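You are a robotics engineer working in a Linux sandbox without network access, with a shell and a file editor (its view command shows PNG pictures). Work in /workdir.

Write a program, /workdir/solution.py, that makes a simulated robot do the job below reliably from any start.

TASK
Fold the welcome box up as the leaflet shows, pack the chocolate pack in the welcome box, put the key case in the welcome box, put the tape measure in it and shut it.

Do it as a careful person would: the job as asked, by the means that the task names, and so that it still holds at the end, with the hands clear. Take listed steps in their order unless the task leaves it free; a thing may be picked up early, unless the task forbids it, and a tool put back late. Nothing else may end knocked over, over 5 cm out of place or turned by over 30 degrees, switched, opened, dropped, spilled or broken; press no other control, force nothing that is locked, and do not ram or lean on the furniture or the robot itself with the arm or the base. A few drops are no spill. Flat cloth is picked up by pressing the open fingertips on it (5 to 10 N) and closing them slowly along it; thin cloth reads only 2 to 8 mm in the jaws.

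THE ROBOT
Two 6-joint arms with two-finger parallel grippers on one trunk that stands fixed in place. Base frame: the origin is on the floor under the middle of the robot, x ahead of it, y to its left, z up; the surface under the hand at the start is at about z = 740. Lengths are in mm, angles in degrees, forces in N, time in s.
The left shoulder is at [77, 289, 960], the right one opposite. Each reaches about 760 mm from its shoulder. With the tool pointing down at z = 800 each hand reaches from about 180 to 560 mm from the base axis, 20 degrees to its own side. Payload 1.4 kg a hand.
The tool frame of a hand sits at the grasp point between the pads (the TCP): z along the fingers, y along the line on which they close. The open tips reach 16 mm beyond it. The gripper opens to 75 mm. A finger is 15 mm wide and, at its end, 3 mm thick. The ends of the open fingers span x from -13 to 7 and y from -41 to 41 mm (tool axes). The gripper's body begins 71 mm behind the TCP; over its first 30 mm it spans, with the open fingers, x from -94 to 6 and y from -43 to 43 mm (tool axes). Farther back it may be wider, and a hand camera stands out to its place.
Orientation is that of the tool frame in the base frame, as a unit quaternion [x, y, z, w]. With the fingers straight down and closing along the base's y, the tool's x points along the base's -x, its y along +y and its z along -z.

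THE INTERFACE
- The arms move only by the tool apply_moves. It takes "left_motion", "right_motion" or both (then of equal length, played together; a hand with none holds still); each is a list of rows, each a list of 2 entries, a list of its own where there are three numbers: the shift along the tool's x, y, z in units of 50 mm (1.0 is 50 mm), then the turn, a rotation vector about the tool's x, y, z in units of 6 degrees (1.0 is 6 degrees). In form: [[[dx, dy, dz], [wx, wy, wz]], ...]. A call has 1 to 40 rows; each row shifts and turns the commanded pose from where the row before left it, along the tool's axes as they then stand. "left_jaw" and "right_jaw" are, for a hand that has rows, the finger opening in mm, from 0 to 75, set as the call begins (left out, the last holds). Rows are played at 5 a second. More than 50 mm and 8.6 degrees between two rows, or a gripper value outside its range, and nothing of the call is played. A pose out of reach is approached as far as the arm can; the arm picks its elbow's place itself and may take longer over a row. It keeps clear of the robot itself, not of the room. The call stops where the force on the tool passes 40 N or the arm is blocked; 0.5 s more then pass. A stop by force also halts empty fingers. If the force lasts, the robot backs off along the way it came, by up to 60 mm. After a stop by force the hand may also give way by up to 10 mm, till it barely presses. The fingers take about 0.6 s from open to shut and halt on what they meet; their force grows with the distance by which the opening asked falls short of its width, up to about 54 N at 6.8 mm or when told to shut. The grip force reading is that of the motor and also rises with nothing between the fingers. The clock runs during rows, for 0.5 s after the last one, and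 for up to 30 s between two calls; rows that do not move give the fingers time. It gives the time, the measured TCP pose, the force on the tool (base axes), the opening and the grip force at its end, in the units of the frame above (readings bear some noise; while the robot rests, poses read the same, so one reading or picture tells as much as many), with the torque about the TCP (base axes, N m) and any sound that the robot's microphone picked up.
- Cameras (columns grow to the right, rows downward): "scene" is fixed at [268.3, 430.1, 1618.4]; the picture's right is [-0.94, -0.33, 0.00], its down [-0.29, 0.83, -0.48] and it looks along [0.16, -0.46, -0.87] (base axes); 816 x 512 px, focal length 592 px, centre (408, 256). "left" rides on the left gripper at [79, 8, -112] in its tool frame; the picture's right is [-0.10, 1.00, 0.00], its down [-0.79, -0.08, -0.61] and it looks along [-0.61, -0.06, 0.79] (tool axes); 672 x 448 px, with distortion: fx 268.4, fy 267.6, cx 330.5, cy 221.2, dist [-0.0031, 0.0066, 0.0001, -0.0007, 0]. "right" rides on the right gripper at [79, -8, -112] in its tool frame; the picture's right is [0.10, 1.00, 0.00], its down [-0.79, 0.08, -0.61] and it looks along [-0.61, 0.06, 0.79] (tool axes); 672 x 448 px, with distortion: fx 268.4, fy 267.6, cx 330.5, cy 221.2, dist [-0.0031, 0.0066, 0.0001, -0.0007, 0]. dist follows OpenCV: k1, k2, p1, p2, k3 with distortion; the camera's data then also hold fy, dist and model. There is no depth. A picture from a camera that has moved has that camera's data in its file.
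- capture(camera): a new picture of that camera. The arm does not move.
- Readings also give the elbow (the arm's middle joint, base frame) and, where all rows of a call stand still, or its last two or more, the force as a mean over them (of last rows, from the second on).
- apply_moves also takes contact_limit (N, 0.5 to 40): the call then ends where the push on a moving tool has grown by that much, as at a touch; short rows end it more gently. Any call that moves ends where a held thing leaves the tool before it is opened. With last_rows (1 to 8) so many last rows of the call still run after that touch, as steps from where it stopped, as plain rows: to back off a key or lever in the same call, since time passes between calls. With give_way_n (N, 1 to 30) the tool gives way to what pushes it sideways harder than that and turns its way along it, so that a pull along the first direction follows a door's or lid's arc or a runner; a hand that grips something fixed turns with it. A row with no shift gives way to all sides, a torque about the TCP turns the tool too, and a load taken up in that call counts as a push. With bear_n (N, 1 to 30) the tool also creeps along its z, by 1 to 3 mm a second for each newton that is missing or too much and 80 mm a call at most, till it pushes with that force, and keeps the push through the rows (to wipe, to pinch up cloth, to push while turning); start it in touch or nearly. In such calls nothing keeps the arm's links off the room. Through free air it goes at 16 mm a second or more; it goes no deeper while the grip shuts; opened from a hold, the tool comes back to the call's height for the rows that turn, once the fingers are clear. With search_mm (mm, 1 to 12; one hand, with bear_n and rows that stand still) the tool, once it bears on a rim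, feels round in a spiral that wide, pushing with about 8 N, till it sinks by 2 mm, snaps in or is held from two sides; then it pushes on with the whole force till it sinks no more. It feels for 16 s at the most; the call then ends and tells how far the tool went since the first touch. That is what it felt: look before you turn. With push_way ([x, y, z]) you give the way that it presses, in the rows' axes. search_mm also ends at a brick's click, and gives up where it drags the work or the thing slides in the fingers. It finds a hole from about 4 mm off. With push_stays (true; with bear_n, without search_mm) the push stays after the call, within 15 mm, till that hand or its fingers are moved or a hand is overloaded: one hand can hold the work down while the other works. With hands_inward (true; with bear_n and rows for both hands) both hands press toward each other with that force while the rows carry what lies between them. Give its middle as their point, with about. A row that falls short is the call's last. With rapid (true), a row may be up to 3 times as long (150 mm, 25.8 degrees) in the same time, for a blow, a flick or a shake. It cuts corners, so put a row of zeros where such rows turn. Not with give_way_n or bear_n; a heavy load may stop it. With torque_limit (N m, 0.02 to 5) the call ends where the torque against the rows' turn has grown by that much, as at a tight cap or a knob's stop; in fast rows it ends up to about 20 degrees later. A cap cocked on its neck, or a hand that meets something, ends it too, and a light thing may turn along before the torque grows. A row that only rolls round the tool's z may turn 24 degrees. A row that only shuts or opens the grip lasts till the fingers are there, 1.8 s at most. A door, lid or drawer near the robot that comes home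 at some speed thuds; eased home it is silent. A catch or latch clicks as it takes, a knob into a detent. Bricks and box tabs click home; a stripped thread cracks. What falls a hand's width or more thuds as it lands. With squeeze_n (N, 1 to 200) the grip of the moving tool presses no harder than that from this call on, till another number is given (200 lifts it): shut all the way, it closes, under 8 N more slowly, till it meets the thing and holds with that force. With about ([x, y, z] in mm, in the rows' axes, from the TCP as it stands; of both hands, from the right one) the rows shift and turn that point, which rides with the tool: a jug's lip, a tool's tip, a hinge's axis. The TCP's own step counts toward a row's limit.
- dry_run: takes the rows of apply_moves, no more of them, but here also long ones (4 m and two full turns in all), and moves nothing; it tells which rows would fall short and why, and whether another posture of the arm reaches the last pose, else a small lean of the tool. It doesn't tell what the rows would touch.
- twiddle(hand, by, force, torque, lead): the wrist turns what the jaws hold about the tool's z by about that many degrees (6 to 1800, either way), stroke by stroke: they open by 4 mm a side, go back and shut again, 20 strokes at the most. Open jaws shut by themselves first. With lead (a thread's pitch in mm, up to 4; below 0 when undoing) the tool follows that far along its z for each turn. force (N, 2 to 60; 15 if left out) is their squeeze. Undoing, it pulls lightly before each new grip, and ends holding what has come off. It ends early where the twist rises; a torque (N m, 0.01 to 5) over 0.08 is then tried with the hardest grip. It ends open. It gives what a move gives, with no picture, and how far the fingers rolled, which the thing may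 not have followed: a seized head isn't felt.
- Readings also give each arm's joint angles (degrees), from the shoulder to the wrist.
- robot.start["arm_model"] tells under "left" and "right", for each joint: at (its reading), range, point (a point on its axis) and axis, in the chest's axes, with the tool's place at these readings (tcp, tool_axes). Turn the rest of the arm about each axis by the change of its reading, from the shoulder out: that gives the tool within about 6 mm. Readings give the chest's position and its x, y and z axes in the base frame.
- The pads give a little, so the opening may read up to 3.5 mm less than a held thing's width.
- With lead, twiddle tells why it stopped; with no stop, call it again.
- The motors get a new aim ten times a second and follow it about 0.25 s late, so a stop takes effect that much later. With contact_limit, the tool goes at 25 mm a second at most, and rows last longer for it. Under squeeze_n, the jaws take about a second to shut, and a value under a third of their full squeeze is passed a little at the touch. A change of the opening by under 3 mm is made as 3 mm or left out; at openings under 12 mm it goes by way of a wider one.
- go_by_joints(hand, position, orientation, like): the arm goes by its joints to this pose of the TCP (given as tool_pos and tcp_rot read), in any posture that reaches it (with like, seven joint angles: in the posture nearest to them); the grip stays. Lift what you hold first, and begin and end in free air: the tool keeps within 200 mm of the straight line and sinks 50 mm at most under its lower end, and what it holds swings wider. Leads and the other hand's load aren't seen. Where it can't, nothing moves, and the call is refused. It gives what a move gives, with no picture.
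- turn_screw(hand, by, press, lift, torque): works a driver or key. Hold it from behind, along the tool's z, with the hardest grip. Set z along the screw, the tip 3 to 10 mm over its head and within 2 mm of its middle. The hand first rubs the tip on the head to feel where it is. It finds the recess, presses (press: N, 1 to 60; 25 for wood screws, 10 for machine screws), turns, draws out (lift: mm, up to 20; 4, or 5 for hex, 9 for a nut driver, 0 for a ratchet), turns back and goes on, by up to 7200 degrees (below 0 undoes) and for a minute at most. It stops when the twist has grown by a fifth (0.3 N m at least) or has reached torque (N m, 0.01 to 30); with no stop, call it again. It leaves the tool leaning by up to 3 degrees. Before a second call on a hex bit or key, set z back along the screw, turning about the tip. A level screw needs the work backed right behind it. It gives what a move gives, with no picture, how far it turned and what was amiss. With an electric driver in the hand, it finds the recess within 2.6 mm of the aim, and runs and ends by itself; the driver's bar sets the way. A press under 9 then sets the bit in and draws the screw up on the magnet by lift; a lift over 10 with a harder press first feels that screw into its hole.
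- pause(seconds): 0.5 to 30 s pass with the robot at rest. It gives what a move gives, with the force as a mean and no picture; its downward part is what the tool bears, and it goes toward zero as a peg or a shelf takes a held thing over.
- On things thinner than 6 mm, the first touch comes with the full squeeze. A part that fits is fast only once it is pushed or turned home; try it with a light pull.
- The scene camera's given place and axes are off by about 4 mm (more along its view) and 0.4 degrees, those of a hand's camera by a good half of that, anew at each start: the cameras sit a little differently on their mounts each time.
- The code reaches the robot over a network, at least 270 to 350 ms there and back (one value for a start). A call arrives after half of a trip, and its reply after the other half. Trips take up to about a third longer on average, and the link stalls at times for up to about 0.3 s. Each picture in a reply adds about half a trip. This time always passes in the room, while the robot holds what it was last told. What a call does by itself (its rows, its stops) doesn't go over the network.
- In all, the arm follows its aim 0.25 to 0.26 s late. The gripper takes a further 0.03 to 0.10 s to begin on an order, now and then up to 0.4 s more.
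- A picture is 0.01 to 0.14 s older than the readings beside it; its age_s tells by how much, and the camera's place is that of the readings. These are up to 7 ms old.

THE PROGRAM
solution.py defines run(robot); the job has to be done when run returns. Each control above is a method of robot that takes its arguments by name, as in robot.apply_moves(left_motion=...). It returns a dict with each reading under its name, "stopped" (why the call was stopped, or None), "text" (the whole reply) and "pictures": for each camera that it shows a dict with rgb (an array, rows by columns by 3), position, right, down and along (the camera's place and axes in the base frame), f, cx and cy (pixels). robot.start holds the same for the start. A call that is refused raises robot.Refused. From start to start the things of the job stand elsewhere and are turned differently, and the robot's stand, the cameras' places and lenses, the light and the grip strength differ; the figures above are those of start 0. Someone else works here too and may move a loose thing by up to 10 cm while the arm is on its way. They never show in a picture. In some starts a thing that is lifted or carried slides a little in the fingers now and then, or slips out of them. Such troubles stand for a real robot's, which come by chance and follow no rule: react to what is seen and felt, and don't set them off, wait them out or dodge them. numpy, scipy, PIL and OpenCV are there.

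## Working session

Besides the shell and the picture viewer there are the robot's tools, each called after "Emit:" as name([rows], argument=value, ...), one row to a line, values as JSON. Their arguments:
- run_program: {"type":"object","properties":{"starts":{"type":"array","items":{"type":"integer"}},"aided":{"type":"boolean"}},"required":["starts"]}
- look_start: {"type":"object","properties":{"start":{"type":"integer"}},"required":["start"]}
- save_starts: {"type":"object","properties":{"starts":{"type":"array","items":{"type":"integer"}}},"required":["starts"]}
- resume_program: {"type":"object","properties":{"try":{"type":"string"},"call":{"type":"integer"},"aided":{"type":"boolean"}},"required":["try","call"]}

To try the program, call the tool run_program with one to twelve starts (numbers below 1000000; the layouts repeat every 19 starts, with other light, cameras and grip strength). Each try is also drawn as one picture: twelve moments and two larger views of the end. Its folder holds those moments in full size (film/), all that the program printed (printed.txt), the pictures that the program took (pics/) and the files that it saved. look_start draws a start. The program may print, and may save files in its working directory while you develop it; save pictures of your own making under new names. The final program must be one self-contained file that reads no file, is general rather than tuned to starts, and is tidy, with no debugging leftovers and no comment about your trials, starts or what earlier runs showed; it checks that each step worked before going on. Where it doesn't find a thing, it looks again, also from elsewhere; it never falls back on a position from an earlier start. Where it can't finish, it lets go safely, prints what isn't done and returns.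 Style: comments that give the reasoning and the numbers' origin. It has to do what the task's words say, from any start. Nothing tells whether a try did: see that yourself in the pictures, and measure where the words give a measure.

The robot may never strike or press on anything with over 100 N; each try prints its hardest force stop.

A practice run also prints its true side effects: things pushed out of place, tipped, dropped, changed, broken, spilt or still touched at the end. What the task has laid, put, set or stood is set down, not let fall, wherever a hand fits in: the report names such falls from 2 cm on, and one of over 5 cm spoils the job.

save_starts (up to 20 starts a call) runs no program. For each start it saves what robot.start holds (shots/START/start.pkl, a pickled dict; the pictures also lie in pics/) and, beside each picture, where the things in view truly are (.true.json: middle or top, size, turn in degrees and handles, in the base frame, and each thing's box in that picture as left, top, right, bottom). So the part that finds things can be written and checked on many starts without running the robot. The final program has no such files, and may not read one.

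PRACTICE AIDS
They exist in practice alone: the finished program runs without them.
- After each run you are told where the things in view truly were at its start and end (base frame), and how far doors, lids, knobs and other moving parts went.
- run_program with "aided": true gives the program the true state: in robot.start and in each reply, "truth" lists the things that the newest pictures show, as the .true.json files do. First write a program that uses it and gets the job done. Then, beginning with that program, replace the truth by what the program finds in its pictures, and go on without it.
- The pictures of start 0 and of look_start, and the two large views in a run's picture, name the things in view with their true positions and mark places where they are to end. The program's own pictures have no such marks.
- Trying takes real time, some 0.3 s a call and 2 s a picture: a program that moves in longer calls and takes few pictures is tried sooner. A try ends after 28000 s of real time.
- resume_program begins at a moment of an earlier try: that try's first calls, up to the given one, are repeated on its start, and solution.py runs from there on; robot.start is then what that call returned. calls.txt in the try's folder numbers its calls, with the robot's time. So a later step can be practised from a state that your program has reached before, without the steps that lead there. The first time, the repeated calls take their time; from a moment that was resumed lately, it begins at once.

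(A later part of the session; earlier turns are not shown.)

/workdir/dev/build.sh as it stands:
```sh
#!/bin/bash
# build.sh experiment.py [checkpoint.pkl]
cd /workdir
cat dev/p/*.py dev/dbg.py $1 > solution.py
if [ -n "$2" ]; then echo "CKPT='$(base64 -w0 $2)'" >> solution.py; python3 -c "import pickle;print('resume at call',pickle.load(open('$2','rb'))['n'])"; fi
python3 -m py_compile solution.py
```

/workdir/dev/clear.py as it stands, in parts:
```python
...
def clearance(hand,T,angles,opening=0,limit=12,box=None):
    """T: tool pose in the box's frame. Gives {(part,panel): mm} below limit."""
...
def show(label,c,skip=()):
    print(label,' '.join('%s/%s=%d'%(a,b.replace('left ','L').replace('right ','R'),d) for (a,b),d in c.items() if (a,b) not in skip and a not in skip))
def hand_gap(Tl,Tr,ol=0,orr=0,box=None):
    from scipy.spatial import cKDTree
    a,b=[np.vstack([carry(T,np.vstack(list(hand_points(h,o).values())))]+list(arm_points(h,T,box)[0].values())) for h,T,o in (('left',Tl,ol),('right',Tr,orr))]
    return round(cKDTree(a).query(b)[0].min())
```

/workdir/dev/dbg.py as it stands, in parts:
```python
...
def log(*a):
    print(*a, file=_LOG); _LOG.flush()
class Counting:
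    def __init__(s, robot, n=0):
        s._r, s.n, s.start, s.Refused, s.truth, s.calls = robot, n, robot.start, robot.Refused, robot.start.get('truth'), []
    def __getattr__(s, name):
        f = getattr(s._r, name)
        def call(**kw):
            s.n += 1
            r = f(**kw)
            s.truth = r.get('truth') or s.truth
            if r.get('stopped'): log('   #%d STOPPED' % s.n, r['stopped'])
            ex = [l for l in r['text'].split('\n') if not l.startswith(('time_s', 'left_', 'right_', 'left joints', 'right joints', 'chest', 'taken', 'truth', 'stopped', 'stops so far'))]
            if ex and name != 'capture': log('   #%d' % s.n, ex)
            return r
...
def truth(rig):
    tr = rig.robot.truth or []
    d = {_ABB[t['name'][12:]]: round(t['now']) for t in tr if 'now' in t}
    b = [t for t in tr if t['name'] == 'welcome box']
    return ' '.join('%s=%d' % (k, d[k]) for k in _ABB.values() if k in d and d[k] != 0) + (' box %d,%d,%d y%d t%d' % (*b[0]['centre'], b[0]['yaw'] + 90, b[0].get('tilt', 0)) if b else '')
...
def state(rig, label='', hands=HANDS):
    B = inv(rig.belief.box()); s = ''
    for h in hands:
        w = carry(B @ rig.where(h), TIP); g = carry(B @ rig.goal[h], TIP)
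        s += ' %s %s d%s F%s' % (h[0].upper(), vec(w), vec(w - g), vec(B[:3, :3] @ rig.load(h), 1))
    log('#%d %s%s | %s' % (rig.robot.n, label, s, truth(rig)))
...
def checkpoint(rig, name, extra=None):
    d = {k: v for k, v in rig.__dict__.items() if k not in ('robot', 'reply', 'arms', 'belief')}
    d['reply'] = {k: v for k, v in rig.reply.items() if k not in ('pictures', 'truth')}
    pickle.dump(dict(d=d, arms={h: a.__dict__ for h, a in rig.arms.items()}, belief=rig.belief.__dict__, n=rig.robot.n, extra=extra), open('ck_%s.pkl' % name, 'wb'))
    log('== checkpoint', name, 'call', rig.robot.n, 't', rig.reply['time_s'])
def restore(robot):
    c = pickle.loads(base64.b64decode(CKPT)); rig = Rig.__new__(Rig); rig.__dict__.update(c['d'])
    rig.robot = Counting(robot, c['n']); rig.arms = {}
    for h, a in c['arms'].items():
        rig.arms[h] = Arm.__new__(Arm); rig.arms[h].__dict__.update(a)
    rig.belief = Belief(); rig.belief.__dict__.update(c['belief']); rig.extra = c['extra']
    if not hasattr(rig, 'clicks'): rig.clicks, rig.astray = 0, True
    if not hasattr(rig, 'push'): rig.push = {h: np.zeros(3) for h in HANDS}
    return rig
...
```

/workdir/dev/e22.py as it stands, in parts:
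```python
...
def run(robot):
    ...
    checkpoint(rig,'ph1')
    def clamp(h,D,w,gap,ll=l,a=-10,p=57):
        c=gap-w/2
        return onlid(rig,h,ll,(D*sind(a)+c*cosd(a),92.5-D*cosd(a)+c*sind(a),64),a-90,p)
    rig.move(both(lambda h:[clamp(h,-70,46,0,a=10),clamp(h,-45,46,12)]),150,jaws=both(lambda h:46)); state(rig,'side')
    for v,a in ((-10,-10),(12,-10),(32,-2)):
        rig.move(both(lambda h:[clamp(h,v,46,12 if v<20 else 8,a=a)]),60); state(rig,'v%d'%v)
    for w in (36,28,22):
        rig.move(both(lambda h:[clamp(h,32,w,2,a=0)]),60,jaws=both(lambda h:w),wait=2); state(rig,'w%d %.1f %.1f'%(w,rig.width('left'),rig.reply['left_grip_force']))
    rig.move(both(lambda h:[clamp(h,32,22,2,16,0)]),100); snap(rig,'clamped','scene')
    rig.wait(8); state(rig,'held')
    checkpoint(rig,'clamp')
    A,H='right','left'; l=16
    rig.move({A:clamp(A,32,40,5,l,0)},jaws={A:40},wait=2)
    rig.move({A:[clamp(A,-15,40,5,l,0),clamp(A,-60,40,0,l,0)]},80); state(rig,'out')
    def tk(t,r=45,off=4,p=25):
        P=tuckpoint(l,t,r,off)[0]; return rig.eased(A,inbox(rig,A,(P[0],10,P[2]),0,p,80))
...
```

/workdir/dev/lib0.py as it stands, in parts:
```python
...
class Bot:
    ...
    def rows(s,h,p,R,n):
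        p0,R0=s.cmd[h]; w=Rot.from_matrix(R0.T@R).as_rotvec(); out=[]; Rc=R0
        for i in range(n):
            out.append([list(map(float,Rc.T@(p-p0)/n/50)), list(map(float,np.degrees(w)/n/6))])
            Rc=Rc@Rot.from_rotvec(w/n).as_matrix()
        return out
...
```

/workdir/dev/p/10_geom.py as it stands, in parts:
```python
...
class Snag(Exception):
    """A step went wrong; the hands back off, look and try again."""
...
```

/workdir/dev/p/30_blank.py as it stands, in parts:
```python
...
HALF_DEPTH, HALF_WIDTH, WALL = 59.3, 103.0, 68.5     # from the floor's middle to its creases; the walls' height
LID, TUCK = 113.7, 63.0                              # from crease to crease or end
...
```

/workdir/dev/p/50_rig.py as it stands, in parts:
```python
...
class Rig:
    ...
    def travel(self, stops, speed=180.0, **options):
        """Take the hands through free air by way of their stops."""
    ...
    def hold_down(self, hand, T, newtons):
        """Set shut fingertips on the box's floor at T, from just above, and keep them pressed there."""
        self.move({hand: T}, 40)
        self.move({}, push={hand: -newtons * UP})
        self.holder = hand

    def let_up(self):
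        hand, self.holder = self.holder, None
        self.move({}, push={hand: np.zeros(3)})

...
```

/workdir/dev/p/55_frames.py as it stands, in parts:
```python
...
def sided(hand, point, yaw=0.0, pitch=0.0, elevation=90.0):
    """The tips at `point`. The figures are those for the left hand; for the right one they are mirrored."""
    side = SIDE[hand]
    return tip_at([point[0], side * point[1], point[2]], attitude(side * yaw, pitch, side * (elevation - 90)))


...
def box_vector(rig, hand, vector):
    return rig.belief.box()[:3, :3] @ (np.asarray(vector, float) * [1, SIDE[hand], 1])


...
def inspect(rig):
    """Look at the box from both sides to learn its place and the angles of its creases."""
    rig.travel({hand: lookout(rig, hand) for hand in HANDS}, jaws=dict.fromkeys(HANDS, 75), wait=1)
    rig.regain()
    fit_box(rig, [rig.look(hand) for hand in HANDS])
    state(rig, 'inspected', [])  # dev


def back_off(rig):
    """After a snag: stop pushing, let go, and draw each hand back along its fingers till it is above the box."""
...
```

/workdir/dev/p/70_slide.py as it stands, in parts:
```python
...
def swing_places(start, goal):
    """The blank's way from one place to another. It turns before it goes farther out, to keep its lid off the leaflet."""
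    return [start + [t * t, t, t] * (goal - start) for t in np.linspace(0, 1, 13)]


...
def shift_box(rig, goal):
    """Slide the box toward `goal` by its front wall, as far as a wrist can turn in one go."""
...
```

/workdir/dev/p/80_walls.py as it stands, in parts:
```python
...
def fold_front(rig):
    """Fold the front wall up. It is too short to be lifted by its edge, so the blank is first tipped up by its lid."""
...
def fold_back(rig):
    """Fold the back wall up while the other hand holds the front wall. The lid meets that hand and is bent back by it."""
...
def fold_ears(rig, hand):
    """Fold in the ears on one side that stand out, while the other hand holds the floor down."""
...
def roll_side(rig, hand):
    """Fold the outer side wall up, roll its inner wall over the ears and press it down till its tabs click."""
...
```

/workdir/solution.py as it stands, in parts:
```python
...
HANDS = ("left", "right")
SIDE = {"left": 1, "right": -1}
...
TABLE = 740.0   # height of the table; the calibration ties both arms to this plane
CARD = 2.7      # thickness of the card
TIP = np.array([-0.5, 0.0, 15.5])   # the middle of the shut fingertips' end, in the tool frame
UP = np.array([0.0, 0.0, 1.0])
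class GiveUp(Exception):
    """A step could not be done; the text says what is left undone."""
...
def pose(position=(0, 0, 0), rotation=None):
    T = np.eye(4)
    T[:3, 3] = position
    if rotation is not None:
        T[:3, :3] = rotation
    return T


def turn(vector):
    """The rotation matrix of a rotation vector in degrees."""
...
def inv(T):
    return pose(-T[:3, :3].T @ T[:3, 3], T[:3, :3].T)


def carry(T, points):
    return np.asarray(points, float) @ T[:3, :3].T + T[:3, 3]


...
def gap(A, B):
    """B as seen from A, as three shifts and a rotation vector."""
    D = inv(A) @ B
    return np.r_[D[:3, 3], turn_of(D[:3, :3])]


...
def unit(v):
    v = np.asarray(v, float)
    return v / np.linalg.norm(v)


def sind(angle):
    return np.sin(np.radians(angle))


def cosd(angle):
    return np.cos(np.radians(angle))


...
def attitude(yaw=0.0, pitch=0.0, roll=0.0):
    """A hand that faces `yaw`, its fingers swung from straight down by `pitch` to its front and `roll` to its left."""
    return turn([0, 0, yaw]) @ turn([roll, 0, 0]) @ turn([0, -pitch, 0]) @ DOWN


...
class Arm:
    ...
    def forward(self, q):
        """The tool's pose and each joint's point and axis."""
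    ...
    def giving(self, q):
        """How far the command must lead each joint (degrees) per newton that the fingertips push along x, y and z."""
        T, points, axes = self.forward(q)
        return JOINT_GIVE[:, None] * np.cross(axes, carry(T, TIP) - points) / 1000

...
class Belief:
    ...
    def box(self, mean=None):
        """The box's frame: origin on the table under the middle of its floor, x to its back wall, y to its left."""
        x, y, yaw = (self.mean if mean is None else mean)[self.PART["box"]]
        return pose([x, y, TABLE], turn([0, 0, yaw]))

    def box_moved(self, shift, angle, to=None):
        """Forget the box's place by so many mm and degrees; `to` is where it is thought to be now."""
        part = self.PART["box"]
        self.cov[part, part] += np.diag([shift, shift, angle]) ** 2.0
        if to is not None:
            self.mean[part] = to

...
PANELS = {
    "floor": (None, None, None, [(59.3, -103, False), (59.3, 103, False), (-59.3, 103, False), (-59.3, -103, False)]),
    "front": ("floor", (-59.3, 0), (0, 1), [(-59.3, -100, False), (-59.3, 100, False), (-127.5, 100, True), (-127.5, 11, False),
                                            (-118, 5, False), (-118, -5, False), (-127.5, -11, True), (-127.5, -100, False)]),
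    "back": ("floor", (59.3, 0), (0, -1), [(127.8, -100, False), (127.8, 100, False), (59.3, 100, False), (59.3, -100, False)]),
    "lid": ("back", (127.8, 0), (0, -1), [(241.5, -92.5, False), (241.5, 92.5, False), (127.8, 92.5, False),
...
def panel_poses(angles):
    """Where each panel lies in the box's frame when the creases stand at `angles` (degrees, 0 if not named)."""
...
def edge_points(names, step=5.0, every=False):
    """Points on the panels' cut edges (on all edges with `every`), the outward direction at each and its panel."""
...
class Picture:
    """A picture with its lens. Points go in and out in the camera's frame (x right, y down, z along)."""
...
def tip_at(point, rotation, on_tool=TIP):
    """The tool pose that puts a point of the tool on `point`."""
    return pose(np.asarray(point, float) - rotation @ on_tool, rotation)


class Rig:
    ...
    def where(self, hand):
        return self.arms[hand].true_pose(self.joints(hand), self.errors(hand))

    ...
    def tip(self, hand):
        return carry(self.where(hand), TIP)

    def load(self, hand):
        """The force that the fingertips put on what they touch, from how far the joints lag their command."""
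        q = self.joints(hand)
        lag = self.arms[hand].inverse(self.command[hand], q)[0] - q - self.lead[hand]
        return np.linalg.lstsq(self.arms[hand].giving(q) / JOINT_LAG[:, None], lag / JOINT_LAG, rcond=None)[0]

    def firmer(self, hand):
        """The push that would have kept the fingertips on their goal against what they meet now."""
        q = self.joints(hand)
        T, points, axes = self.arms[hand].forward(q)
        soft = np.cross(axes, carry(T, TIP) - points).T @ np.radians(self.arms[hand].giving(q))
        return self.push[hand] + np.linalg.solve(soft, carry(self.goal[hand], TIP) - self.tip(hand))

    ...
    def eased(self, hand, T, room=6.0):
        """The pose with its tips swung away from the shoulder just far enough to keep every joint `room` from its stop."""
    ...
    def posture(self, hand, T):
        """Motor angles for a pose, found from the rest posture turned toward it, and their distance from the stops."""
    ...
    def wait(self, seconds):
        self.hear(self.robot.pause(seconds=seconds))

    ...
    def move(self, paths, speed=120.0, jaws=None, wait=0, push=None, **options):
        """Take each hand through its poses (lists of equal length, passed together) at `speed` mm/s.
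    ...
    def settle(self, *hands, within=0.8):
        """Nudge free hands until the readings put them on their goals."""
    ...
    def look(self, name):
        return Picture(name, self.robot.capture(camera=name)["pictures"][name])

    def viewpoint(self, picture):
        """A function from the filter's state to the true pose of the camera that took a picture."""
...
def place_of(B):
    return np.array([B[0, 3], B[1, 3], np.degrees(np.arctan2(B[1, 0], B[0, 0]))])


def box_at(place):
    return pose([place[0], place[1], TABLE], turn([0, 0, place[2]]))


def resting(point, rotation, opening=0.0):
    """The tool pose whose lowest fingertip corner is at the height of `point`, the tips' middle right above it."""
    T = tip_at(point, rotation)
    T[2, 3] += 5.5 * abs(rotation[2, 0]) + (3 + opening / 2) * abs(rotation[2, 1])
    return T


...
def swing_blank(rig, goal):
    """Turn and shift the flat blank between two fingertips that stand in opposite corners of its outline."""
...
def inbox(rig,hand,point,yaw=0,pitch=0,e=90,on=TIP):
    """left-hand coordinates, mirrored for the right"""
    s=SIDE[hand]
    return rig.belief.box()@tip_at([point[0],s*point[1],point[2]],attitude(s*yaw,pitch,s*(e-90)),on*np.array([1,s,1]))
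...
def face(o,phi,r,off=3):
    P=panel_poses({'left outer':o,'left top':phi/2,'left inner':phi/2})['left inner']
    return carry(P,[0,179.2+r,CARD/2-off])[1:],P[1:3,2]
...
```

```bash
cd /workdir; cat > dev/p/85_items.py <<'E'


# ---------------------------------------------------------------- the things to be packed

def item_outline(name, place):
    length, width = ITEMS[name][:2]
    return carry(box_at(place), np.array([[1, 1, 0], [-1, 1, 0], [-1, -1, 0], [1, -1, 0]]) * [length / 2, width / 2, 0])[:, :2]


def grip_at(point, yaw, pitch):
    return resting(point, attitude(yaw, pitch))


def choose_grip(rig, name, place):
    """The hand, yaw and pitch that take the thing across its width with the least lean; None if it is out of reach."""
    length, width = ITEMS[name][:2]
    hand = "left" if place[1] > rig.belief.box()[1, 3] else "right"
    poses = panel_poses(rig.angles)
    points, _, owners = edge_points(PANELS, 15, True)
    card = carry(rig.belief.box(), [carry(poses[owner], point) for point, owner in zip(points, owners)])
    best = (0, None)
    for pitch in (10, 20, 30, 40):
        for yaw in (place[2] + np.arange(0, 360, 90 if length == width else 180) + 180) % 360 - 180:
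            low, high = (grip_at([*place[:2], TABLE + z], yaw, pitch) for z in (3, 60))
            room = min(rig.posture(hand, low)[1], rig.posture(hand, high)[1], 16)
            # The corners of the gripper's body and the camera have to stay off the box.
            body = carry(low, [[x, y, -70] for x in (-94, -45, 6) for y in (-60, 60)] + [[90, 0, -115]])
            clear = min(np.linalg.norm(body[:, None] - card, axis=2).min(), 35)
            worth = room - 2 - pitch / 10 + (clear - 35) / 4 + 9
            if room > 3 and worth > best[0]:
                best = (worth, (hand, yaw, pitch))
    return best[1]


def rake(rig, name, place, to):
    """Pull a thing that lies too far out toward `to`, with the half open fingers set down behind it."""
    hand = "left" if place[1] > rig.belief.box()[1, 3] else "right"
    way = unit(np.r_[place[:2] - to, 0])
    behind = ((item_outline(name, place) - place[:2]) @ way[:2]).max()
    yaw, stroke = np.degrees(np.arctan2(way[1], way[0])), np.linalg.norm(place[:2] - to)

    def fork(distance, height):
        return grip_at([*(place[:2] + distance * way[:2]), TABLE + height], yaw, pitch)

    for pitch in range(20, 61, 5):
        if min(rig.posture(hand, fork(behind + 32, z))[1] for z in (3, 45)) > 5:
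            break
    rig.travel({hand: [rig.eased(hand, fork(0, 130)), fork(behind + 32, 45)]}, jaws={hand: 28})
    rig.move({hand: [fork(behind + 32, 4), fork(behind + 8 - stroke, 4), fork(behind + 22 - stroke, 6)]}, 70)
    rig.move({hand: fork(behind + 22 - stroke, 60)})
    rig.travel({hand: rig.eased(hand, fork(-stroke, 150))})


def pick(rig, name, free):
    """Take a thing and lift it by 3 cm. Gives the hand and its pitch; `free` maps the room on the table."""
    width, squeeze = ITEMS[name][1:3]
    place = find_item(rig, name)
    for _ in range(6):
        grip = choose_grip(rig, name, place)
        if grip is None:
            rake(rig, name, place, free.spot(name, place))
            place = find_item(rig, name)
            continue
        hand, yaw, pitch = grip
        hover = grip_at([*place[:2], TABLE + 60], yaw, pitch)
        far = np.linalg.norm(gap(rig.goal[hand], hover)[:3]) > 40 or np.linalg.norm(gap(rig.goal[hand], hover)[3:]) > 30
        rig.travel({hand: [rig.eased(hand, pose(60 * UP) @ hover)] * int(far) + [hover]}, jaws={hand: 75}, wait=1)
        # The thing may have been moved meanwhile, so it only counts as found when it is seen from right above.
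        seen = sight_item(rig, name, rig.look(hand))
        if seen is None:
            place = find_item(rig, name)
            continue
        step = 90 if ITEMS[name][0] == width else 180
        yaw += (seen[2] - yaw + step / 2) % step - step / 2
        moved, place = np.linalg.norm(seen[:2] - place[:2]), seen
        rig.items[name] = place
        if moved < 20 and abs(yaw - grip[1]) < 15:
            break
    else:
        raise Snag(f"the {name} could not be reached")
    rig.move({hand: grip_at([*place[:2], TABLE + 26], yaw, pitch)})
    rig.settle(hand, within=1.2)
    rig.move({hand: grip_at([*place[:2], TABLE + 3], yaw, pitch)}, 60)
    rig.move({hand: rig.goal[hand]}, jaws={hand: 0}, wait=12, squeeze_n=squeeze)
    state(rig, 'grip %.1f %.1f' % (rig.width(hand), rig.reply[hand + '_grip_force']), [hand])  # dev
    if abs(rig.width(hand) - width + 1) > 5:
        raise Snag(f"the fingers missed the {name}")
    rig.move({hand: pose(27 * UP) @ rig.goal[hand]}, 80, holding=True)
    check_held(rig, hand, name)
    return hand, pitch


def check_held(rig, hand, name):
    if rig.width(hand) < ITEMS[name][1] - 7:
        raise Snag(f"the {name} slipped out of the fingers")


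def set_down(rig, hand, name, T, rise):
    """Lower the held thing from just above T until it lies, let it go and rise."""
    rig.settle(hand, within=1.2)
    check_held(rig, hand, name)
    rig.move({hand: pose(-2 * UP) @ T}, 30)
    state(rig, 'down', [hand])  # dev
    rig.move({}, jaws={hand: ITEMS[name][1] + 9}, wait=3)
    rig.move({hand: [pose(20 * UP) @ T, rig.eased(hand, pose(rise * UP) @ T)]}, squeeze_n=200)


class FreeRoom:
    """A map of the table that tells how far each place is from everything that the box and the hands will sweep."""

    CELL, CORNER = 4.0, np.array([0.0, -800.0])

    def __init__(self, rig, outlines, nearest):
        self.rig, self.outlines, self.nearest = rig, outlines, nearest

    def distances(self, outlines):
        free = np.ones((250, 400), np.uint8)
        for outline in outlines:
            cv2.fillPoly(free, [np.round((outline - self.CORNER) / self.CELL).astype(np.int32)[:, ::-1]], 0)
        return self.CELL * cv2.distanceTransform(free, cv2.DIST_L2, 5)

    def in_the_way(self, name):
        return (self.distances(self.outlines)[self.distances([item_outline(name, self.rig.items[name])]) == 0] < 16).any()

    def spot(self, name, place):
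        """The nearest place that is clear for this thing and within easy reach."""
        others = [item_outline(other, p) for other, p in self.rig.items.items() if other != name]
        x, y = self.CELL * np.mgrid[:250, :400] + self.CORNER[:, None, None]
        room = np.minimum(self.distances(self.outlines), self.distances(others) - 12) - np.hypot(*ITEMS[name][:2]) / 2
        reach = np.hypot(x - 60, y - 300 * np.sign(place[1] - self.rig.belief.box()[1, 3]))
        lack = np.maximum(22 - room, 0) + np.maximum(reach - 450, 0) + np.maximum(self.nearest - x, 0)
        best = np.unravel_index((np.hypot(x - place[0], y - place[1]) + 20 * lack).argmin(), x.shape)
        return np.array([x[best], y[best]])


def swept_outlines(start, turned, home):
    """What the blank and the fingers that lift its flaps cover of the table while it is folded."""
    def drawn(place, lines):
        return [carry(box_at(place), [[*p[:2], 0] for p in line])[:, :2] for line in lines]

    flat = [line for *_, line in PANELS.values()]
    sides = [line for name, (*_, line) in PANELS.items() if name.split()[-1] in ("floor", "outer", "top", "inner")]
    outlines = drawn(turned, [[(300, -45), (365, -45), (365, 45), (300, 45)]])
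    outlines += drawn(home, [[(-45, -305), (45, -305), (45, 305), (-45, 305)]])
    for place in swing_places(start, turned):
        outlines += drawn(place, flat)
    for place in np.linspace(turned, home, 10):
        outlines += drawn(place, sides)
    return outlines


def set_aside(rig, name, free):
    """Move a thing out of the blank's way, carrying it low."""
    hand, pitch = pick(rig, name, free)
    spot = free.spot(name, rig.items[name])
    yaw = np.degrees(np.arctan2(spot[1] - 300 * SIDE[hand], spot[0] - 60)) - 30 * SIDE[hand]
    T = grip_at([*spot, TABLE + 3], yaw, pitch)
    carry_level(rig, hand, [pose(27 * UP) @ T, pose(10 * UP) @ T])
    set_down(rig, hand, name, T, 130)
    rig.items[name] = np.array([*spot, yaw])


def carry_level(rig, hand, stops):
    """Carry a thing by way of these poses; the hand only turns about the upright, and never through its blind side."""
    path, last = [], rig.goal[hand]
    for T in stops:
        was, now = [(np.degrees(np.arctan2(-P[0, 1], P[1, 1])) + 40 * SIDE[hand] + 180) % 360 for P in (last, T)]
        for t in (0.25, 0.5, 0.75, 1):
            path.append(rig.eased(hand, tip_at((1 - t) * carry(last, TIP) + t * carry(T, TIP),
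                                               turn(t * (now - was) * UP) @ last[:3, :3]), 2))
        last = T
    rig.move({hand: path}, 130, holding=True)


def pack(rig, name, free):
    """Lay a thing along the middle of the box, on top of those that are in it."""
    hand, pitch = pick(rig, name, free)
    here = rig.tip(hand)

    def over(v, z):
        return grip_at(carry(rig.belief.box(), [4, v * SIDE[hand], z]), place_of(rig.belief.box())[2] - 90 * SIDE[hand], pitch)

    # The thing is brought low to the box's side and lifted only there, so that it would not fall far.
    beside = np.clip(carry(inv(rig.belief.box()), here)[1] * SIDE[hand], 0, 200)
    height = CARD + THICKNESS * len(rig.packed) + 3
    carry_level(rig, hand, [over(max(beside, 185), 32), over(max(beside, 185) - 10, 96), over(0, 96), over(0, height + 14)])
    set_down(rig, hand, name, over(0, height), 105 - height)
    del rig.items[name]
E
cat > dev/p/90_lid.py <<'E'


# ---------------------------------------------------------------- the lid

def lid_frame(lid):
    """In the box's frame: the origin on the lid's crease, z along the lid and x out of its outer face."""
    return pose([HALF_DEPTH, 0, WALL + CARD / 2], turn([0, -lid, 0]))


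def tuck_frame(lid, tuck):
    return lid_frame(lid) @ pose([0, 0, LID], turn([0, -tuck, 0]))


def both(function):
    return {hand: function(hand) for hand in HANDS}


def open_lid(rig):
    """Bend the lid back, out of the way of the hands that pack."""
    hand, other = HANDS

    def holder(z):
        return inbox(rig, other, (-5, 58, z), 0, 25, 82)

    def against(lid):
        return inbox(rig, hand, carry(lid_frame(lid), [-7, 50, 100]), 0, 40, 78)

    rig.travel({other: holder(110), hand: inbox(rig, hand, (-20, 120, 180), 0, 40, 78)}, jaws=dict.fromkeys(HANDS, 0))
    rig.move({other: holder(15), hand: against(rig.angles["lid"] + 15)})
    rig.hold_down(other, holder(5), 15)
    angles = np.linspace(rig.angles["lid"], -50, 5)
    rig.angles["lid"] = -22
    rig.move({hand: [against(a) for a in angles]}, 100, push={hand: [box_vector(rig, hand, 2 * lid_frame(a)[:3, 0]) for a in angles]})
    rig.wait(8)
    rig.move({hand: [against(a) for a in (-30, -10, 10)]}, push={hand: np.zeros((3, 3))})
    rig.let_up()
    rig.move({other: [holder(20), holder(120)], hand: [against(10), inbox(rig, hand, (-10, 150, 180), 0, 30, 78)]}, 160)
    rig.belief.box_moved(4, 2)


def swing_wings(rig):
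    """Pinch both wings and fold them in. The hands' pulls cancel, so the box needs no holding."""
    lid = rig.angles["lid"]
    begin = both(lambda hand: rig.angles[hand + " wing"] + 8)

    def wing(hand, angle, lid, radius=20.0, along=45.0):
        point = (-radius * sind(angle), 92.5 + radius * cosd(angle), along)
        return rig.belief.box() @ lid_frame(lid) @ sided(hand, point, max(angle, 24) - 90, 58)

    rig.travel(both(lambda h: wing(h, begin[h], lid, 90, 70)), jaws=dict.fromkeys(HANDS, 50))
    rig.move(both(lambda h: wing(h, begin[h], lid)), 80)
    rig.move({}, jaws=dict.fromkeys(HANDS, 0), wait=4)
    state(rig, 'pinch %.1f %.1f' % (rig.width('left'), rig.width('right')))  # dev
    if min(rig.width(hand) for hand in HANDS) < 1:
        raise Snag("the fingers missed a wing")
    rig.angles.update({"lid": 3, "left wing": 52, "right wing": 52})
    rig.move(both(lambda h: [wing(h, a, lid) for a in np.linspace(begin[h], 98, 7)[1:]]), 140, push=dict.fromkeys(HANDS, -2 * UP))
    # The lid is brought upright on the way, where the next step reaches it best.
    rig.move(both(lambda h: [wing(h, 98, a) for a in np.linspace(lid, 16, 4)[1:]]), 80, push=dict.fromkeys(HANDS, -3 * UP))
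    state(rig, 'up')  # dev
    rig.wait(7)
    rig.move(both(lambda h: [wing(h, a, 6) for a in (85, 70, 55)]), 150, push=dict.fromkeys(HANDS, np.zeros(3)))
    rig.move({}, jaws=dict.fromkeys(HANDS, 24), wait=2)
    rig.move(both(lambda h: wing(h, 55, 6, 80, 70)))
    rig.belief.box_moved(5, 3)


def clamp_wings(rig):
    """Squeeze each wing almost flat against the lid between the jaws, so that it then stands square."""
    lid = rig.angles["lid"]

    def clamp(hand, depth, opening, space, yaw, lid=lid):
        """The tips `depth` past the lid's side edge, the rear finger `space` behind the lid."""
        middle = space - opening / 2
        point = (depth * sind(yaw) + middle * cosd(yaw), 92.5 - depth * cosd(yaw) + middle * sind(yaw), 64)
        return rig.belief.box() @ lid_frame(lid) @ sided(hand, point, yaw - 90, 57)

    rig.travel(both(lambda h: clamp(h, -70, 46, 0, 10)), jaws=dict.fromkeys(HANDS, 46))
    rig.move(both(lambda h: clamp(h, -45, 46, 12, -10)))
    rig.move(both(lambda h: [clamp(h, -10, 46, 12, -10), clamp(h, 12, 46, 12, -10), clamp(h, 32, 46, 8, -2)]), 60)
    state(rig, 'in')  # dev
    rig.angles.update({"lid": 8, "left wing": 90, "right wing": 90})
    for opening in (36, 28, 22):
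        rig.move(both(lambda h: clamp(h, 32, opening, 2, 0)), 60, jaws=dict.fromkeys(HANDS, opening), wait=2)
    rig.move(both(lambda h: clamp(h, 32, 22, 2, 0, 12)), 100)
    state(rig, 'clamped')  # dev
    rig.wait(SET_TIME)
    rig.move(both(lambda h: clamp(h, 32, 40, 5, 0, 10)), jaws=dict.fromkeys(HANDS, 40), wait=2)
    rig.move(both(lambda h: [clamp(h, -15, 40, 5, 0, 10), clamp(h, -60, 40, 0, 0, 10)]), 80)
    rig.belief.box_moved(5, 3)


def crease_tuck(rig):
    """Fold the tuck flap. The lid is leant back as the flap comes down, or the wrist could not follow it."""
    hand, other = HANDS
    lid, tuck = rig.angles["lid"], rig.angles["tuck"]

    def on_front(z):
        return inbox(rig, other, (-HALF_DEPTH, 45, z), -90, 25)

    def on_tuck(lid, tuck, v=60.0, radius=33.0):
        return rig.belief.box() @ tuck_frame(lid, tuck) @ sided(hand, (0, v, radius), -90, 36)

    rig.travel({other: on_front(105), hand: on_tuck(lid, tuck, 125, 75)}, jaws={other: 30, hand: 50})
    rig.move({other: on_front(50), hand: on_tuck(lid, tuck)}, 100)
    rig.move({}, jaws=dict.fromkeys(HANDS, 0), wait=4)
    state(rig, 'pinch %.1f %.1f' % (rig.width('left'), rig.width('right')))  # dev
    if min(rig.width(h) for h in HANDS) < 1:
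        raise Snag("the fingers missed the tuck flap or the front wall")
    rig.angles.update(lid=-2, tuck=46)
    stations = [s for s in ((9, 20), (2, 40), (-6, 60), (-15, 80), (-24, 100)) if s[1] > tuck + 8]
    rig.move({hand: [on_tuck(*s) for s in stations]}, 100)
    state(rig, 'creased')  # dev
    rig.wait(8)
    rig.move({hand: [on_tuck(-15, 80), on_tuck(-4, 62)]}, 140)
    rig.move({}, jaws={hand: 30, other: 24}, wait=2)
    rig.move({hand: on_tuck(-4, 62, 125, 75), other: on_front(110)})
    rig.belief.box_moved(4, 2)


def shut_lid(rig):
    """Close the lid with the open jaws astride the tuck's crease: one finger keeps the flap bent in while the other
    brings the lid down. The second hand stands behind the back wall, or the box would slide away."""
    hand, other = HANDS

    def fork(point, opening, tilt, finger):
        """The front (-1) or rear (1) fingertip on `point`, the line of the jaws rising by `tilt` toward the back."""
        middle = point - finger * opening / 2 * np.array([cosd(tilt), 0, sind(tilt)])
        return inbox(rig, hand, (middle[0], 10, middle[2] + 3.5), -90, 40, 90 + tilt)

    def on_tuck(lid, tuck, opening, radius=34.0, off=2.0):
        return fork(carry(tuck_frame(lid, tuck), [off, 0, radius]), opening, 15, -1)

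    def on_lid(lid, off=1.5):
        return fork(carry(lid_frame(lid), [off, 0, 65]), 75, 10, 1)

    def press(lid, tuck, newtons):
        return box_vector(rig, hand, -newtons * tuck_frame(lid, tuck)[:3, 0])

    def backstop(u, v, z):
        return rig.belief.box() @ pose([u, 0, z], turn([0, 15, 0])) @ sided(other, (0, v, 0), -80, 45)

    def resist():
        return box_vector(rig, other, (np.clip(rig.firmer(other) @ rig.belief.box()[:3, 0], -7, 0), 0, 0))

    begin = np.array([rig.angles["lid"], rig.angles["tuck"]])
    rig.travel({hand: [inbox(rig, hand, (0, 140, 270), -90, 50), on_tuck(*begin, 60, 30, 35)],
                other: [backstop(70, 200, 140)]}, jaws={hand: 60, other: 0})
    stations = np.linspace([*begin, 0], [43, 68, 2.6], 5)
    rig.angles.update(lid=90, tuck=90)
    rig.move({hand: [on_tuck(*s[:2], 60) for s in stations]}, 70, push={hand: [press(*s) for s in stations]})
    state(rig, 'half', [hand])  # dev
    rig.move({other: [backstop(80, 120, 70), backstop(80, 10, 58), backstop(67, 10, 58)]})
    rig.move({hand: [on_tuck(44, 85, 60), on_tuck(45, 100, 60)]}, 60,
             push={hand: [press(44, 85, 3.5), press(45, 100, 4.5)], other: box_vector(rig, other, (-3, 0, 0))})
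    state(rig, '100')  # dev
    # The flap's end clears the front wall at a lid angle of 54 to 58 degrees if it is bent by 108 or more.
    for lid, tuck, radius, opening, extra in ((46, 111, 34, 60, (0.8, 0, 0)), (48, 112, 34, 46, (0, 0, 0)), (56, 111, 34, 43, (0, 0, -0.5)),
                                              (63, 111, 32, 43, (0, 0, -0.5)), (70, 109, 29, 43, (0, 0, -0.5))):
        rig.move({hand: on_tuck(lid, tuck, opening, radius)}, 50, jaws={hand: opening}, wait=1,
                 push={hand: rig.firmer(hand) + box_vector(rig, hand, extra), other: resist()})
        state(rig, str((lid, tuck)))  # dev
    rig.move({hand: on_lid(70)}, 50, jaws={hand: 75}, push={hand: -4 * UP, other: np.zeros(3)}, wait=1)
    rig.move({hand: [on_lid(a) for a in (76, 83, 90)]}, 60, push={hand: [-6 * UP] * 3})
    rig.move({}, push={hand: -14 * UP})
    state(rig, 'pressed')  # dev
    rig.wait(SET_TIME)
    rig.move({}, push={hand: np.zeros(3)})
    rig.move({hand: on_lid(90, 70), other: backstop(88, 70, 90)}, 80)
    rig.belief.box_moved(6, 4)
E
cat > dev/p/99_run.py <<'E'


# ---------------------------------------------------------------- the job

WALL_UP, EAR_IN, WING_IN = 78, 80, 84     # least angles at which the next fold still clears these panels


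def achieve(rig, what, done, step, look=inspect, tries=4):
    """Repeat a step until a look shows it done."""
    for _ in range(tries):
        if done():
            return
        log('>>', what)  # dev
        mark(rig, what)  # dev
        try:
            step()
        except Snag as snag:
            print(f"{what}: {snag}; trying again")
            log('SNAG', snag)  # dev
            back_off(rig)
            rig.belief.box_moved(15, 8)
        look(rig)
    if not done():
        raise GiveUp(what)


def stands_at(rig, goal, shift, angle):
    miss = abs(place_of(rig.belief.box()) - goal)
    return miss[:2].max() < shift and miss[2] < angle


def fold_box(rig, turned, home):
    angles = rig.angles
    achieve(rig, "turning the blank", lambda: stands_at(rig, turned, 25, 8), lambda: swing_blank(rig, turned))
    achieve(rig, "folding the front wall", lambda: angles["front"] >= WALL_UP, lambda: fold_front(rig))
    achieve(rig, "folding the back wall", lambda: angles["back"] >= WALL_UP, lambda: fold_back(rig))
    achieve(rig, "turning the box back", lambda: stands_at(rig, home, 15, 6), lambda: shift_box(rig, home), tries=6)
    for hand in HANDS:
        achieve(rig, f"folding the {hand} ears", lambda: min(angles[f"{hand} {wall} ear"] for wall in ("front", "back")) >= EAR_IN,
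                lambda: fold_ears(rig, hand))
    for hand in HANDS:
        achieve(rig, "straightening the box", lambda: stands_at(rig, home, 22, 8), lambda: shift_box(rig, home))
        achieve(rig, f"rolling the {hand} side wall", lambda: rig.locked[hand] >= 2, lambda: roll_side(rig, hand))


def close_box(rig, home):
    angles = rig.angles

    def wings():
        return min(angles[hand + " wing"] for hand in HANDS)

    def straighten():
        achieve(rig, "straightening the box", lambda: stands_at(rig, home, 15, 5), lambda: shift_box(rig, home))

    straighten()
    achieve(rig, "folding the wings", lambda: wings() >= 35, lambda: swing_wings(rig))
    straighten()
    achieve(rig, "squaring the wings", lambda: wings() >= WING_IN, lambda: clamp_wings(rig))
    straighten()
    achieve(rig, "folding the tuck flap", lambda: angles["tuck"] >= 36, lambda: crease_tuck(rig))
    achieve(rig, "shutting the lid", lambda: angles["lid"] >= 85, lambda: shut_lid(rig), tries=1)


def job(rig):
    if not hasattr(rig, 'begun'):  # dev
        survey(rig)
        rig.begun = place_of(rig.belief.box())
        gauge(rig)  # dev
        rig.items, rig.packed = {}, []
        for name in ITEMS:
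            find_item(rig, name)
    start = rig.begun
    # The arms fold best about 400 mm ahead; a blank that lies farther out is a sign of a table that begins farther out.
    ahead = max(400.0, start[0] - 45)
    turned, home = np.array([ahead, 0, 90 if start[2] > 0 else -90]), np.array([ahead + 5, 0, 0])
    free = FreeRoom(rig, swept_outlines(start, turned, home), max(300, start[0] - 70))
    if rig.angles['front'] < 20:  # dev
        for name in ITEMS:
            achieve(rig, f"moving the {name} aside", lambda: not free.in_the_way(name), lambda: set_aside(rig, name, free),
                    lambda rig: find_item(rig, name))
    if min(rig.locked.values()) < 2:  # dev
        if rig.angles['back'] > 70: turned = place_of(rig.belief.box())  # dev
        fold_box(rig, turned, home)
    if len(rig.packed) < 3:  # dev
        achieve(rig, "opening the lid", lambda: rig.angles["lid"] < -8, lambda: open_lid(rig))
    free.outlines = [carry(box_at(home), [[-80, -160, 0], [140, -160, 0], [140, 160, 0], [-80, 160, 0]])[:, :2]]
    for name in ITEMS:
        achieve(rig, f"packing the {name}", lambda: name in rig.packed, lambda: pack(rig, name, free),
                lambda rig: check_packed(rig, name))
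    close_box(rig, home)
E
cat > dev/stub.py <<'E'


ITEMS = {"chocolate pack": (110, 50, 8), "key case": (95, 48, 14), "tape measure": (52, 52, 14)}
THICKNESS = 16.0
_NAMES = {'front wall': 'front', 'back wall': 'back', 'lid': 'lid', 'tuck flap': 'tuck'}
for _s in HANDS:
    for _a, _b in (('front ear', 'front ear'), ('back ear', 'back ear'), ('outer wall', 'outer'), ('wall top', 'top'), ('inner wall', 'inner'), ('lid wing', 'wing')): _NAMES[_s + ' ' + _a] = _s + ' ' + _b
def known(rig, name): return rig.robot.known.get(name)
def true_place(rig):
    b = known(rig, 'welcome box'); return np.array([*b['centre'][:2], (b['yaw'] + 90 + 180) % 360 - 180])
def gauge(rig):
    rig.gauge = rig.belief.box() @ inv(box_at(true_place(rig))); log('gauge', place_of(rig.belief.box()) - true_place(rig))
def dump(rig, kind, pictures, **more):
    rig.dumps = getattr(rig, 'dumps', 0) + 1
    d = dict(kind=kind, n=rig.robot.n, gauge=getattr(rig, 'gauge', None), known=dict(rig.robot.known), fresh=dict(rig.robot.fresh), angles=dict(rig.angles), place=place_of(rig.belief.box()),
             cov=rig.belief.cov[-3:, -3:].copy(), camera=dict(rig.camera), widths={h: rig.width(h) for h in HANDS}, tools={h: rig.where(h) for h in HANDS}, packed=list(getattr(rig, 'packed', [])),
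             pictures=[(p.name, {**{k: v for k, v in p.raw.items() if k != 'rgb'}, 'png': cv2.imencode('.png', p.raw['rgb'])[1]}, rig.viewpoint(p)(rig.belief.mean)) for p in pictures], **more)
    pickle.dump(d, open('d%03d_%s.pkl' % (rig.robot.n, kind), 'wb'))
_init = Picture.__init__
def _keep(self, name, data):
    _init(self, name, data); self.raw = data
Picture.__init__ = _keep
def fit_box(rig, pictures):
    dump(rig, 'box', pictures)
    p = place_of(rig.gauge @ box_at(true_place(rig))); was = rig.belief.mean[-1]
    if abs((p[2] - was + 180) % 360 - 180) > 90: p[2] = (p[2] + 360) % 360 - 180
    rig.belief.mean[-3:] = p
    for k, v in _NAMES.items():
        t = known(rig, 'welcome box ' + k)
        if t and rig.robot.fresh['welcome box ' + k] >= rig.robot.n - 1: rig.angles[v] = t['now']
def true_item(rig, name):
    t = known(rig, name); return place_of(rig.gauge @ box_at([*t['centre'][:2], t['yaw']]))
def find_item(rig, name):
    if rig.robot.fresh.get(name, -9) < rig.robot.n: dump(rig, 'find', [rig.look('scene')], name=name)
    rig.items[name] = true_item(rig, name); return rig.items[name]
def sight_item(rig, name, picture):
    dump(rig, 'item', [picture], name=name)
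    return true_item(rig, name) if rig.robot.fresh[name] == rig.robot.n else None
def check_packed(rig, name):
    inspect(rig)
    p = carry(inv(rig.belief.box()), [*true_item(rig, name)[:2], 0]); log(name, known(rig, name), p)
    if abs(p[0]) < 50 and abs(p[1]) < 90: rig.packed.append(name)
def mark(rig, what):
    checkpoint(rig, '%03d' % rig.robot.n)
def run(robot):
    rig = restore(robot) if 'CKPT' in globals() else Rig(Counting(robot))
    try: job(rig)
    except (GiveUp, Snag) as e: log('GAVE UP', repr(e)); print('gave up', e)
    except Exception: log(traceback.format_exc()); raise
    log('end', truth(rig), 't', rig.reply['time_s'])
E
python3 - <<'E'
p='/workdir/dev/dbg.py'; s=open(p).read()
s=s.replace("robot.start.get('truth'), []\n","robot.start.get('truth'), []\n        s.known = {t['name']: t for t in s.truth or []}; s.fresh = dict.fromkeys(s.known, n)\n")
s=s.replace("            s.truth = r.get('truth') or s.truth\n","            s.truth = r.get('truth') or s.truth\n            for t in r.get('truth') or []: s.known[t['name']] = t; s.fresh[t['name']] = s.n\n")
s=s.replace("n=rig.robot.n, extra=extra)","n=rig.robot.n, extra=extra, known=rig.robot.known)")
s=s.replace("    log('== checkpoint', name, 'call', rig.robot.n, 't', rig.reply['time_s'])\n","")
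s=s.replace("    rig.robot = Counting(robot, c['n']); rig.arms = {}\n","    rig.robot = Counting(robot, c['n']); rig.arms = {}\n    rig.robot.known = {**c.get('known', {}), **rig.robot.known}; rig.robot.fresh = {**dict.fromkeys(rig.robot.known, 0), **rig.robot.fresh}\n")
open(p,'w').write(s)
E
cat > dev/dry.py <<'E'
"""Run the job against a perfect fake robot: checks reach, code errors and (with -c) the clearance of free moves."""
import sys, os, pickle, json, glob, numpy as np, traceback
sys.path.insert(0,'/workdir/dev'); os.chdir('/tmp')
G={}; exec(compile(open('/workdir/solution.py').read(),'/workdir/solution.py','exec'),G)
import clear
Rig=G['Rig']; CHECK='-c' in sys.argv
class R:
    class Refused(Exception): pass
low={}; hits={}
def caller():
    f=[f for f in traceback.extract_stack() if f.filename.endswith('solution.py') and f.name not in ('move','travel','_aim','hold_down','let_up','settle','carry_level')][-1]
    return f.name,f.lineno
def send(self,rows,jaws,holding=False,**options):
    self.robot.n+=1; self.reply=dict(self.reply)
    for h in jaws: self.reply[h+'_grip_width']=jaws[h] if jaws[h] else (49.5 if 'squeeze_n' in options else 2.0)
    if CHECK:
        B=self.belief.box()
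        for h in rows:
            if np.linalg.norm(self.push[h])>0: continue
            for T in rows[h][::2]+rows[h][-1:]:
                w=self.reply[h+'_grip_width']
                for (a,b),d in clear.clearance(h,G['inv'](B)@T,self.angles,0 if w<3 else round(w),8,B).items():
                    if a!='joints': k=hits.setdefault((*caller(),h[0]),{}); k[a,b]=min(d,k.get((a,b),99))
        n=max(len(r) for r in rows.values())
        for i in list(range(0,n,3))+[n-1]:
            P={h:G['inv'](B)@(rows[h][i] if h in rows else self.command[h]) for h in G['HANDS']}
            if np.linalg.norm(P['left'][:3,3]-P['right'][:3,3])<330:
                d=clear.hand_gap(P['left'],P['right'],self.reply['left_grip_width'],self.reply['right_grip_width'],B)
                if d<35: k=hits.setdefault((*caller(),'-'),{}); k['hands','gap']=min(d,k.get(('hands','gap'),99))
    for h in rows:
        T=self.arms[h].forward(self.wanted[h])[0]
        self.reply[h+'_tool_pos']=T[:3,3]; self.reply[h+'_tcp_rot']=G['Rotation'].from_matrix(T[:3,:3]).as_quat()
        q=np.zeros(7); q[G['JOINTS']]=self.wanted[h]; self.reply[h+'_joint angles']=q
        self.command[h]=rows[h][-1]
    if caller()[0]=='lock_side': self.clicks+=1
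Rig._play=send; Rig.wait=lambda s,t:None; Rig.take_over=Rig.rest
row=Rig._aim
def _row(self,hand,q):
    a=self.arms[hand]; c=q+self.lead[hand]+a.giving(q)@self.push[hand]; m=np.minimum(c-a.limits[:,0],a.limits[:,1]-c)
    if m.min()<2.5: k=(*caller(),hand[0],int(m.argmin())); low[k]=min(round(float(m.min()),1),low.get(k,9))
    return row(self,hand,q)
Rig._aim=_row; Rig.look=lambda s,c:None; Rig.firmer=lambda s,h:s.push[h]
for k in ('snap','state','mark','gauge','fit_box','log'): G[k]=lambda *a,**k:None
rake=G['rake']
def _rake(rig,name,place,to): rake(rig,name,place,to); rig.items[name]=np.r_[to,place[2]]; print('  raked',name,place,to)
G['rake']=_rake
aside=G['set_aside']
def _aside(rig,name,free): p=rig.items[name]; aside(rig,name,free); print('  aside',name,p,rig.items[name])
G['set_aside']=_aside
def back(rig): 
    e=sys.exc_info()[1]; print('  SNAG',e,[(f.name,f.lineno) for f in traceback.extract_tb(e.__traceback__) if f.name not in('move','achieve','<lambda>')]); raise G['GiveUp']()
G['back_off']=back; G['print']=lambda *a:None
for n in [int(a) for a in sys.argv[1:] if a!='-c']:
    R.start=pickle.load(open('/workdir/shots/%d/start.pkl'%n,'rb')); seen={}
    for f in sorted(glob.glob('/workdir/shots/%d/pics/*.true.json'%n)):
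        for t in json.load(open(f))['things']: seen.setdefault(t['name'],t)
    def survey(rig):
        b=seen['welcome box']; rig.belief.mean[-3:]=[*b['centre'][:2],b['yaw']+90]; rig.move(dict(G['PARK']))
    G['survey']=survey
    G['find_item']=lambda rig,name:rig.items.setdefault(name,np.array([*seen[name]['centre'][:2],seen[name]['yaw']]))
    G['sight_item']=lambda rig,name,p:rig.items[name]
    G['check_packed']=lambda rig,name:(G['inspect'](rig),rig.packed.append(name))
    print(n)
    try: G['job'](Rig(G['Counting'](R())))
    except (G['GiveUp'],G['Snag']) as e: print('  GIVEUP',e,[(f.name,f.lineno) for f in traceback.extract_tb(e.__traceback__)][2:])
print('tight joints:',low)
for k,v in hits.items(): clear.show(k,v)
E
sed -i 's#^exec(.*#exec("".join(open(f).read() for f in sorted(glob.glob("/workdir/dev/p/[1-5]*.py"))),_g); globals().update(_g)#' dev/clear.py
dev/build.sh dev/stub.py && time python3 dev/dry.py 2
```

```text
2
  aside chocolate pack [ 313. -299.   97.] [ 300.  -428.     1.9]
tight joints: {}
real	0m4.681s
user	0m4.691s
sys	0m0.071s
```

```bash
cd /workdir; (time python3 dev/dry.py 0 1 3 4 5 6 7 8 9 > /tmp/d1.txt 2>&1 &  python3 dev/dry.py 10 11 12 13 14 15 16 17 18 > /tmp/d2.txt 2>&1; wait); cat /tmp/d1.txt /tmp/d2.txt | cut -c1-250
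```

```text
0
  aside chocolate pack [ 398. -338.  -22.] [ 396.  -448.     6.2]
  aside key case [ 340.  260. -136.] [308.  360.  -16.4]
  aside tape measure [578. 116.  88.] [508.  296.  -30.5]
1
  aside key case [566. 205.  32.] [492. 424. -14.]
3
  aside key case [ 399.  314. -151.] [404.  380.  -16.9]
  aside tape measure [ 472.  198. -135.] [472.  460.   -8.8]
4
  aside tape measure [ 587.  266. -149.] [508.  352.  -23.4]
5
  aside chocolate pack [ 512. -251.  112.] [ 488.  -436.    12.4]
6
  aside chocolate pack [ 411. -416. -123.] [ 412.  -448.     7.2]
  aside key case [436. 300. 118.] [436. 380. -18.]
  aside tape measure [299. 187. -18.] [300.  288.  -32.9]
7
  aside chocolate pack [ 352. -375.  -70.] [ 340.  -444.     2.8]
  aside tape measure [ 477.  241. -164.] [508.  296.  -30.5]
8
  aside key case [245. 184.  92.] [308.  436.   -1.3]
9
  aside chocolate pack [ 487. -270.  -62.] [ 504.  -368.    21.3]
  aside key case [304. 372. 146.] [300.  416.   -4.2]
tight joints: {}
10
  aside chocolate pack [ 333. -318. -169.] [ 324.  -380.    13.1]
  aside key case [438. 363. 176.] [492. 424. -14.]
11
  aside chocolate pack [ 364. -328. -135.] [ 348.  -384.    13.7]
  raked key case [660. 268.  85.] [508. 268.]
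12
  aside key case [412. 188. 145.] [492. 424. -14.]
  aside tape measure [579. 219. 158.] [368.  424.   -8.1]
13
  aside key case [352. 263. -52.] [308.  360.  -16.4]
  aside tape measure [503. 276. -90.] [508.  296.  -30.5]
14
  aside key case [359. 399. 151.] [360. 440.  -5.]
  aside tape measure [543. 257.  81.] [504.  360.  -22.3]
15
  aside key case [467. 248. -39.] [504.  356.  -22.8]
  aside tape measure [526. 130.  97.] [380.  364.  -18.7]
16
  raked key case [ 684.  239. -138.] [484. 448.]
  aside key case [ 684.  239. -138.] [484.  448.  -10.8]
  aside tape measure [435. 341. -34.] [396.  536.    5.1]
17
  aside chocolate pack [ 491. -393.    3.] [ 488.  -436.    12.4]
  aside tape measure [464. 333. -91.] [464.  360.  -21.6]
18
  aside chocolate pack [ 333. -336.   11.] [ 308.  -368.    14.7]
  aside key case [310. 341. -13.] [300.  416.   -4.2]
  aside tape measure [522. 310. 135.] [504.  360.  -22.3]
tight joints: {}
real	0m37.861s
user	0m37.573s
sys	0m0.179s
```

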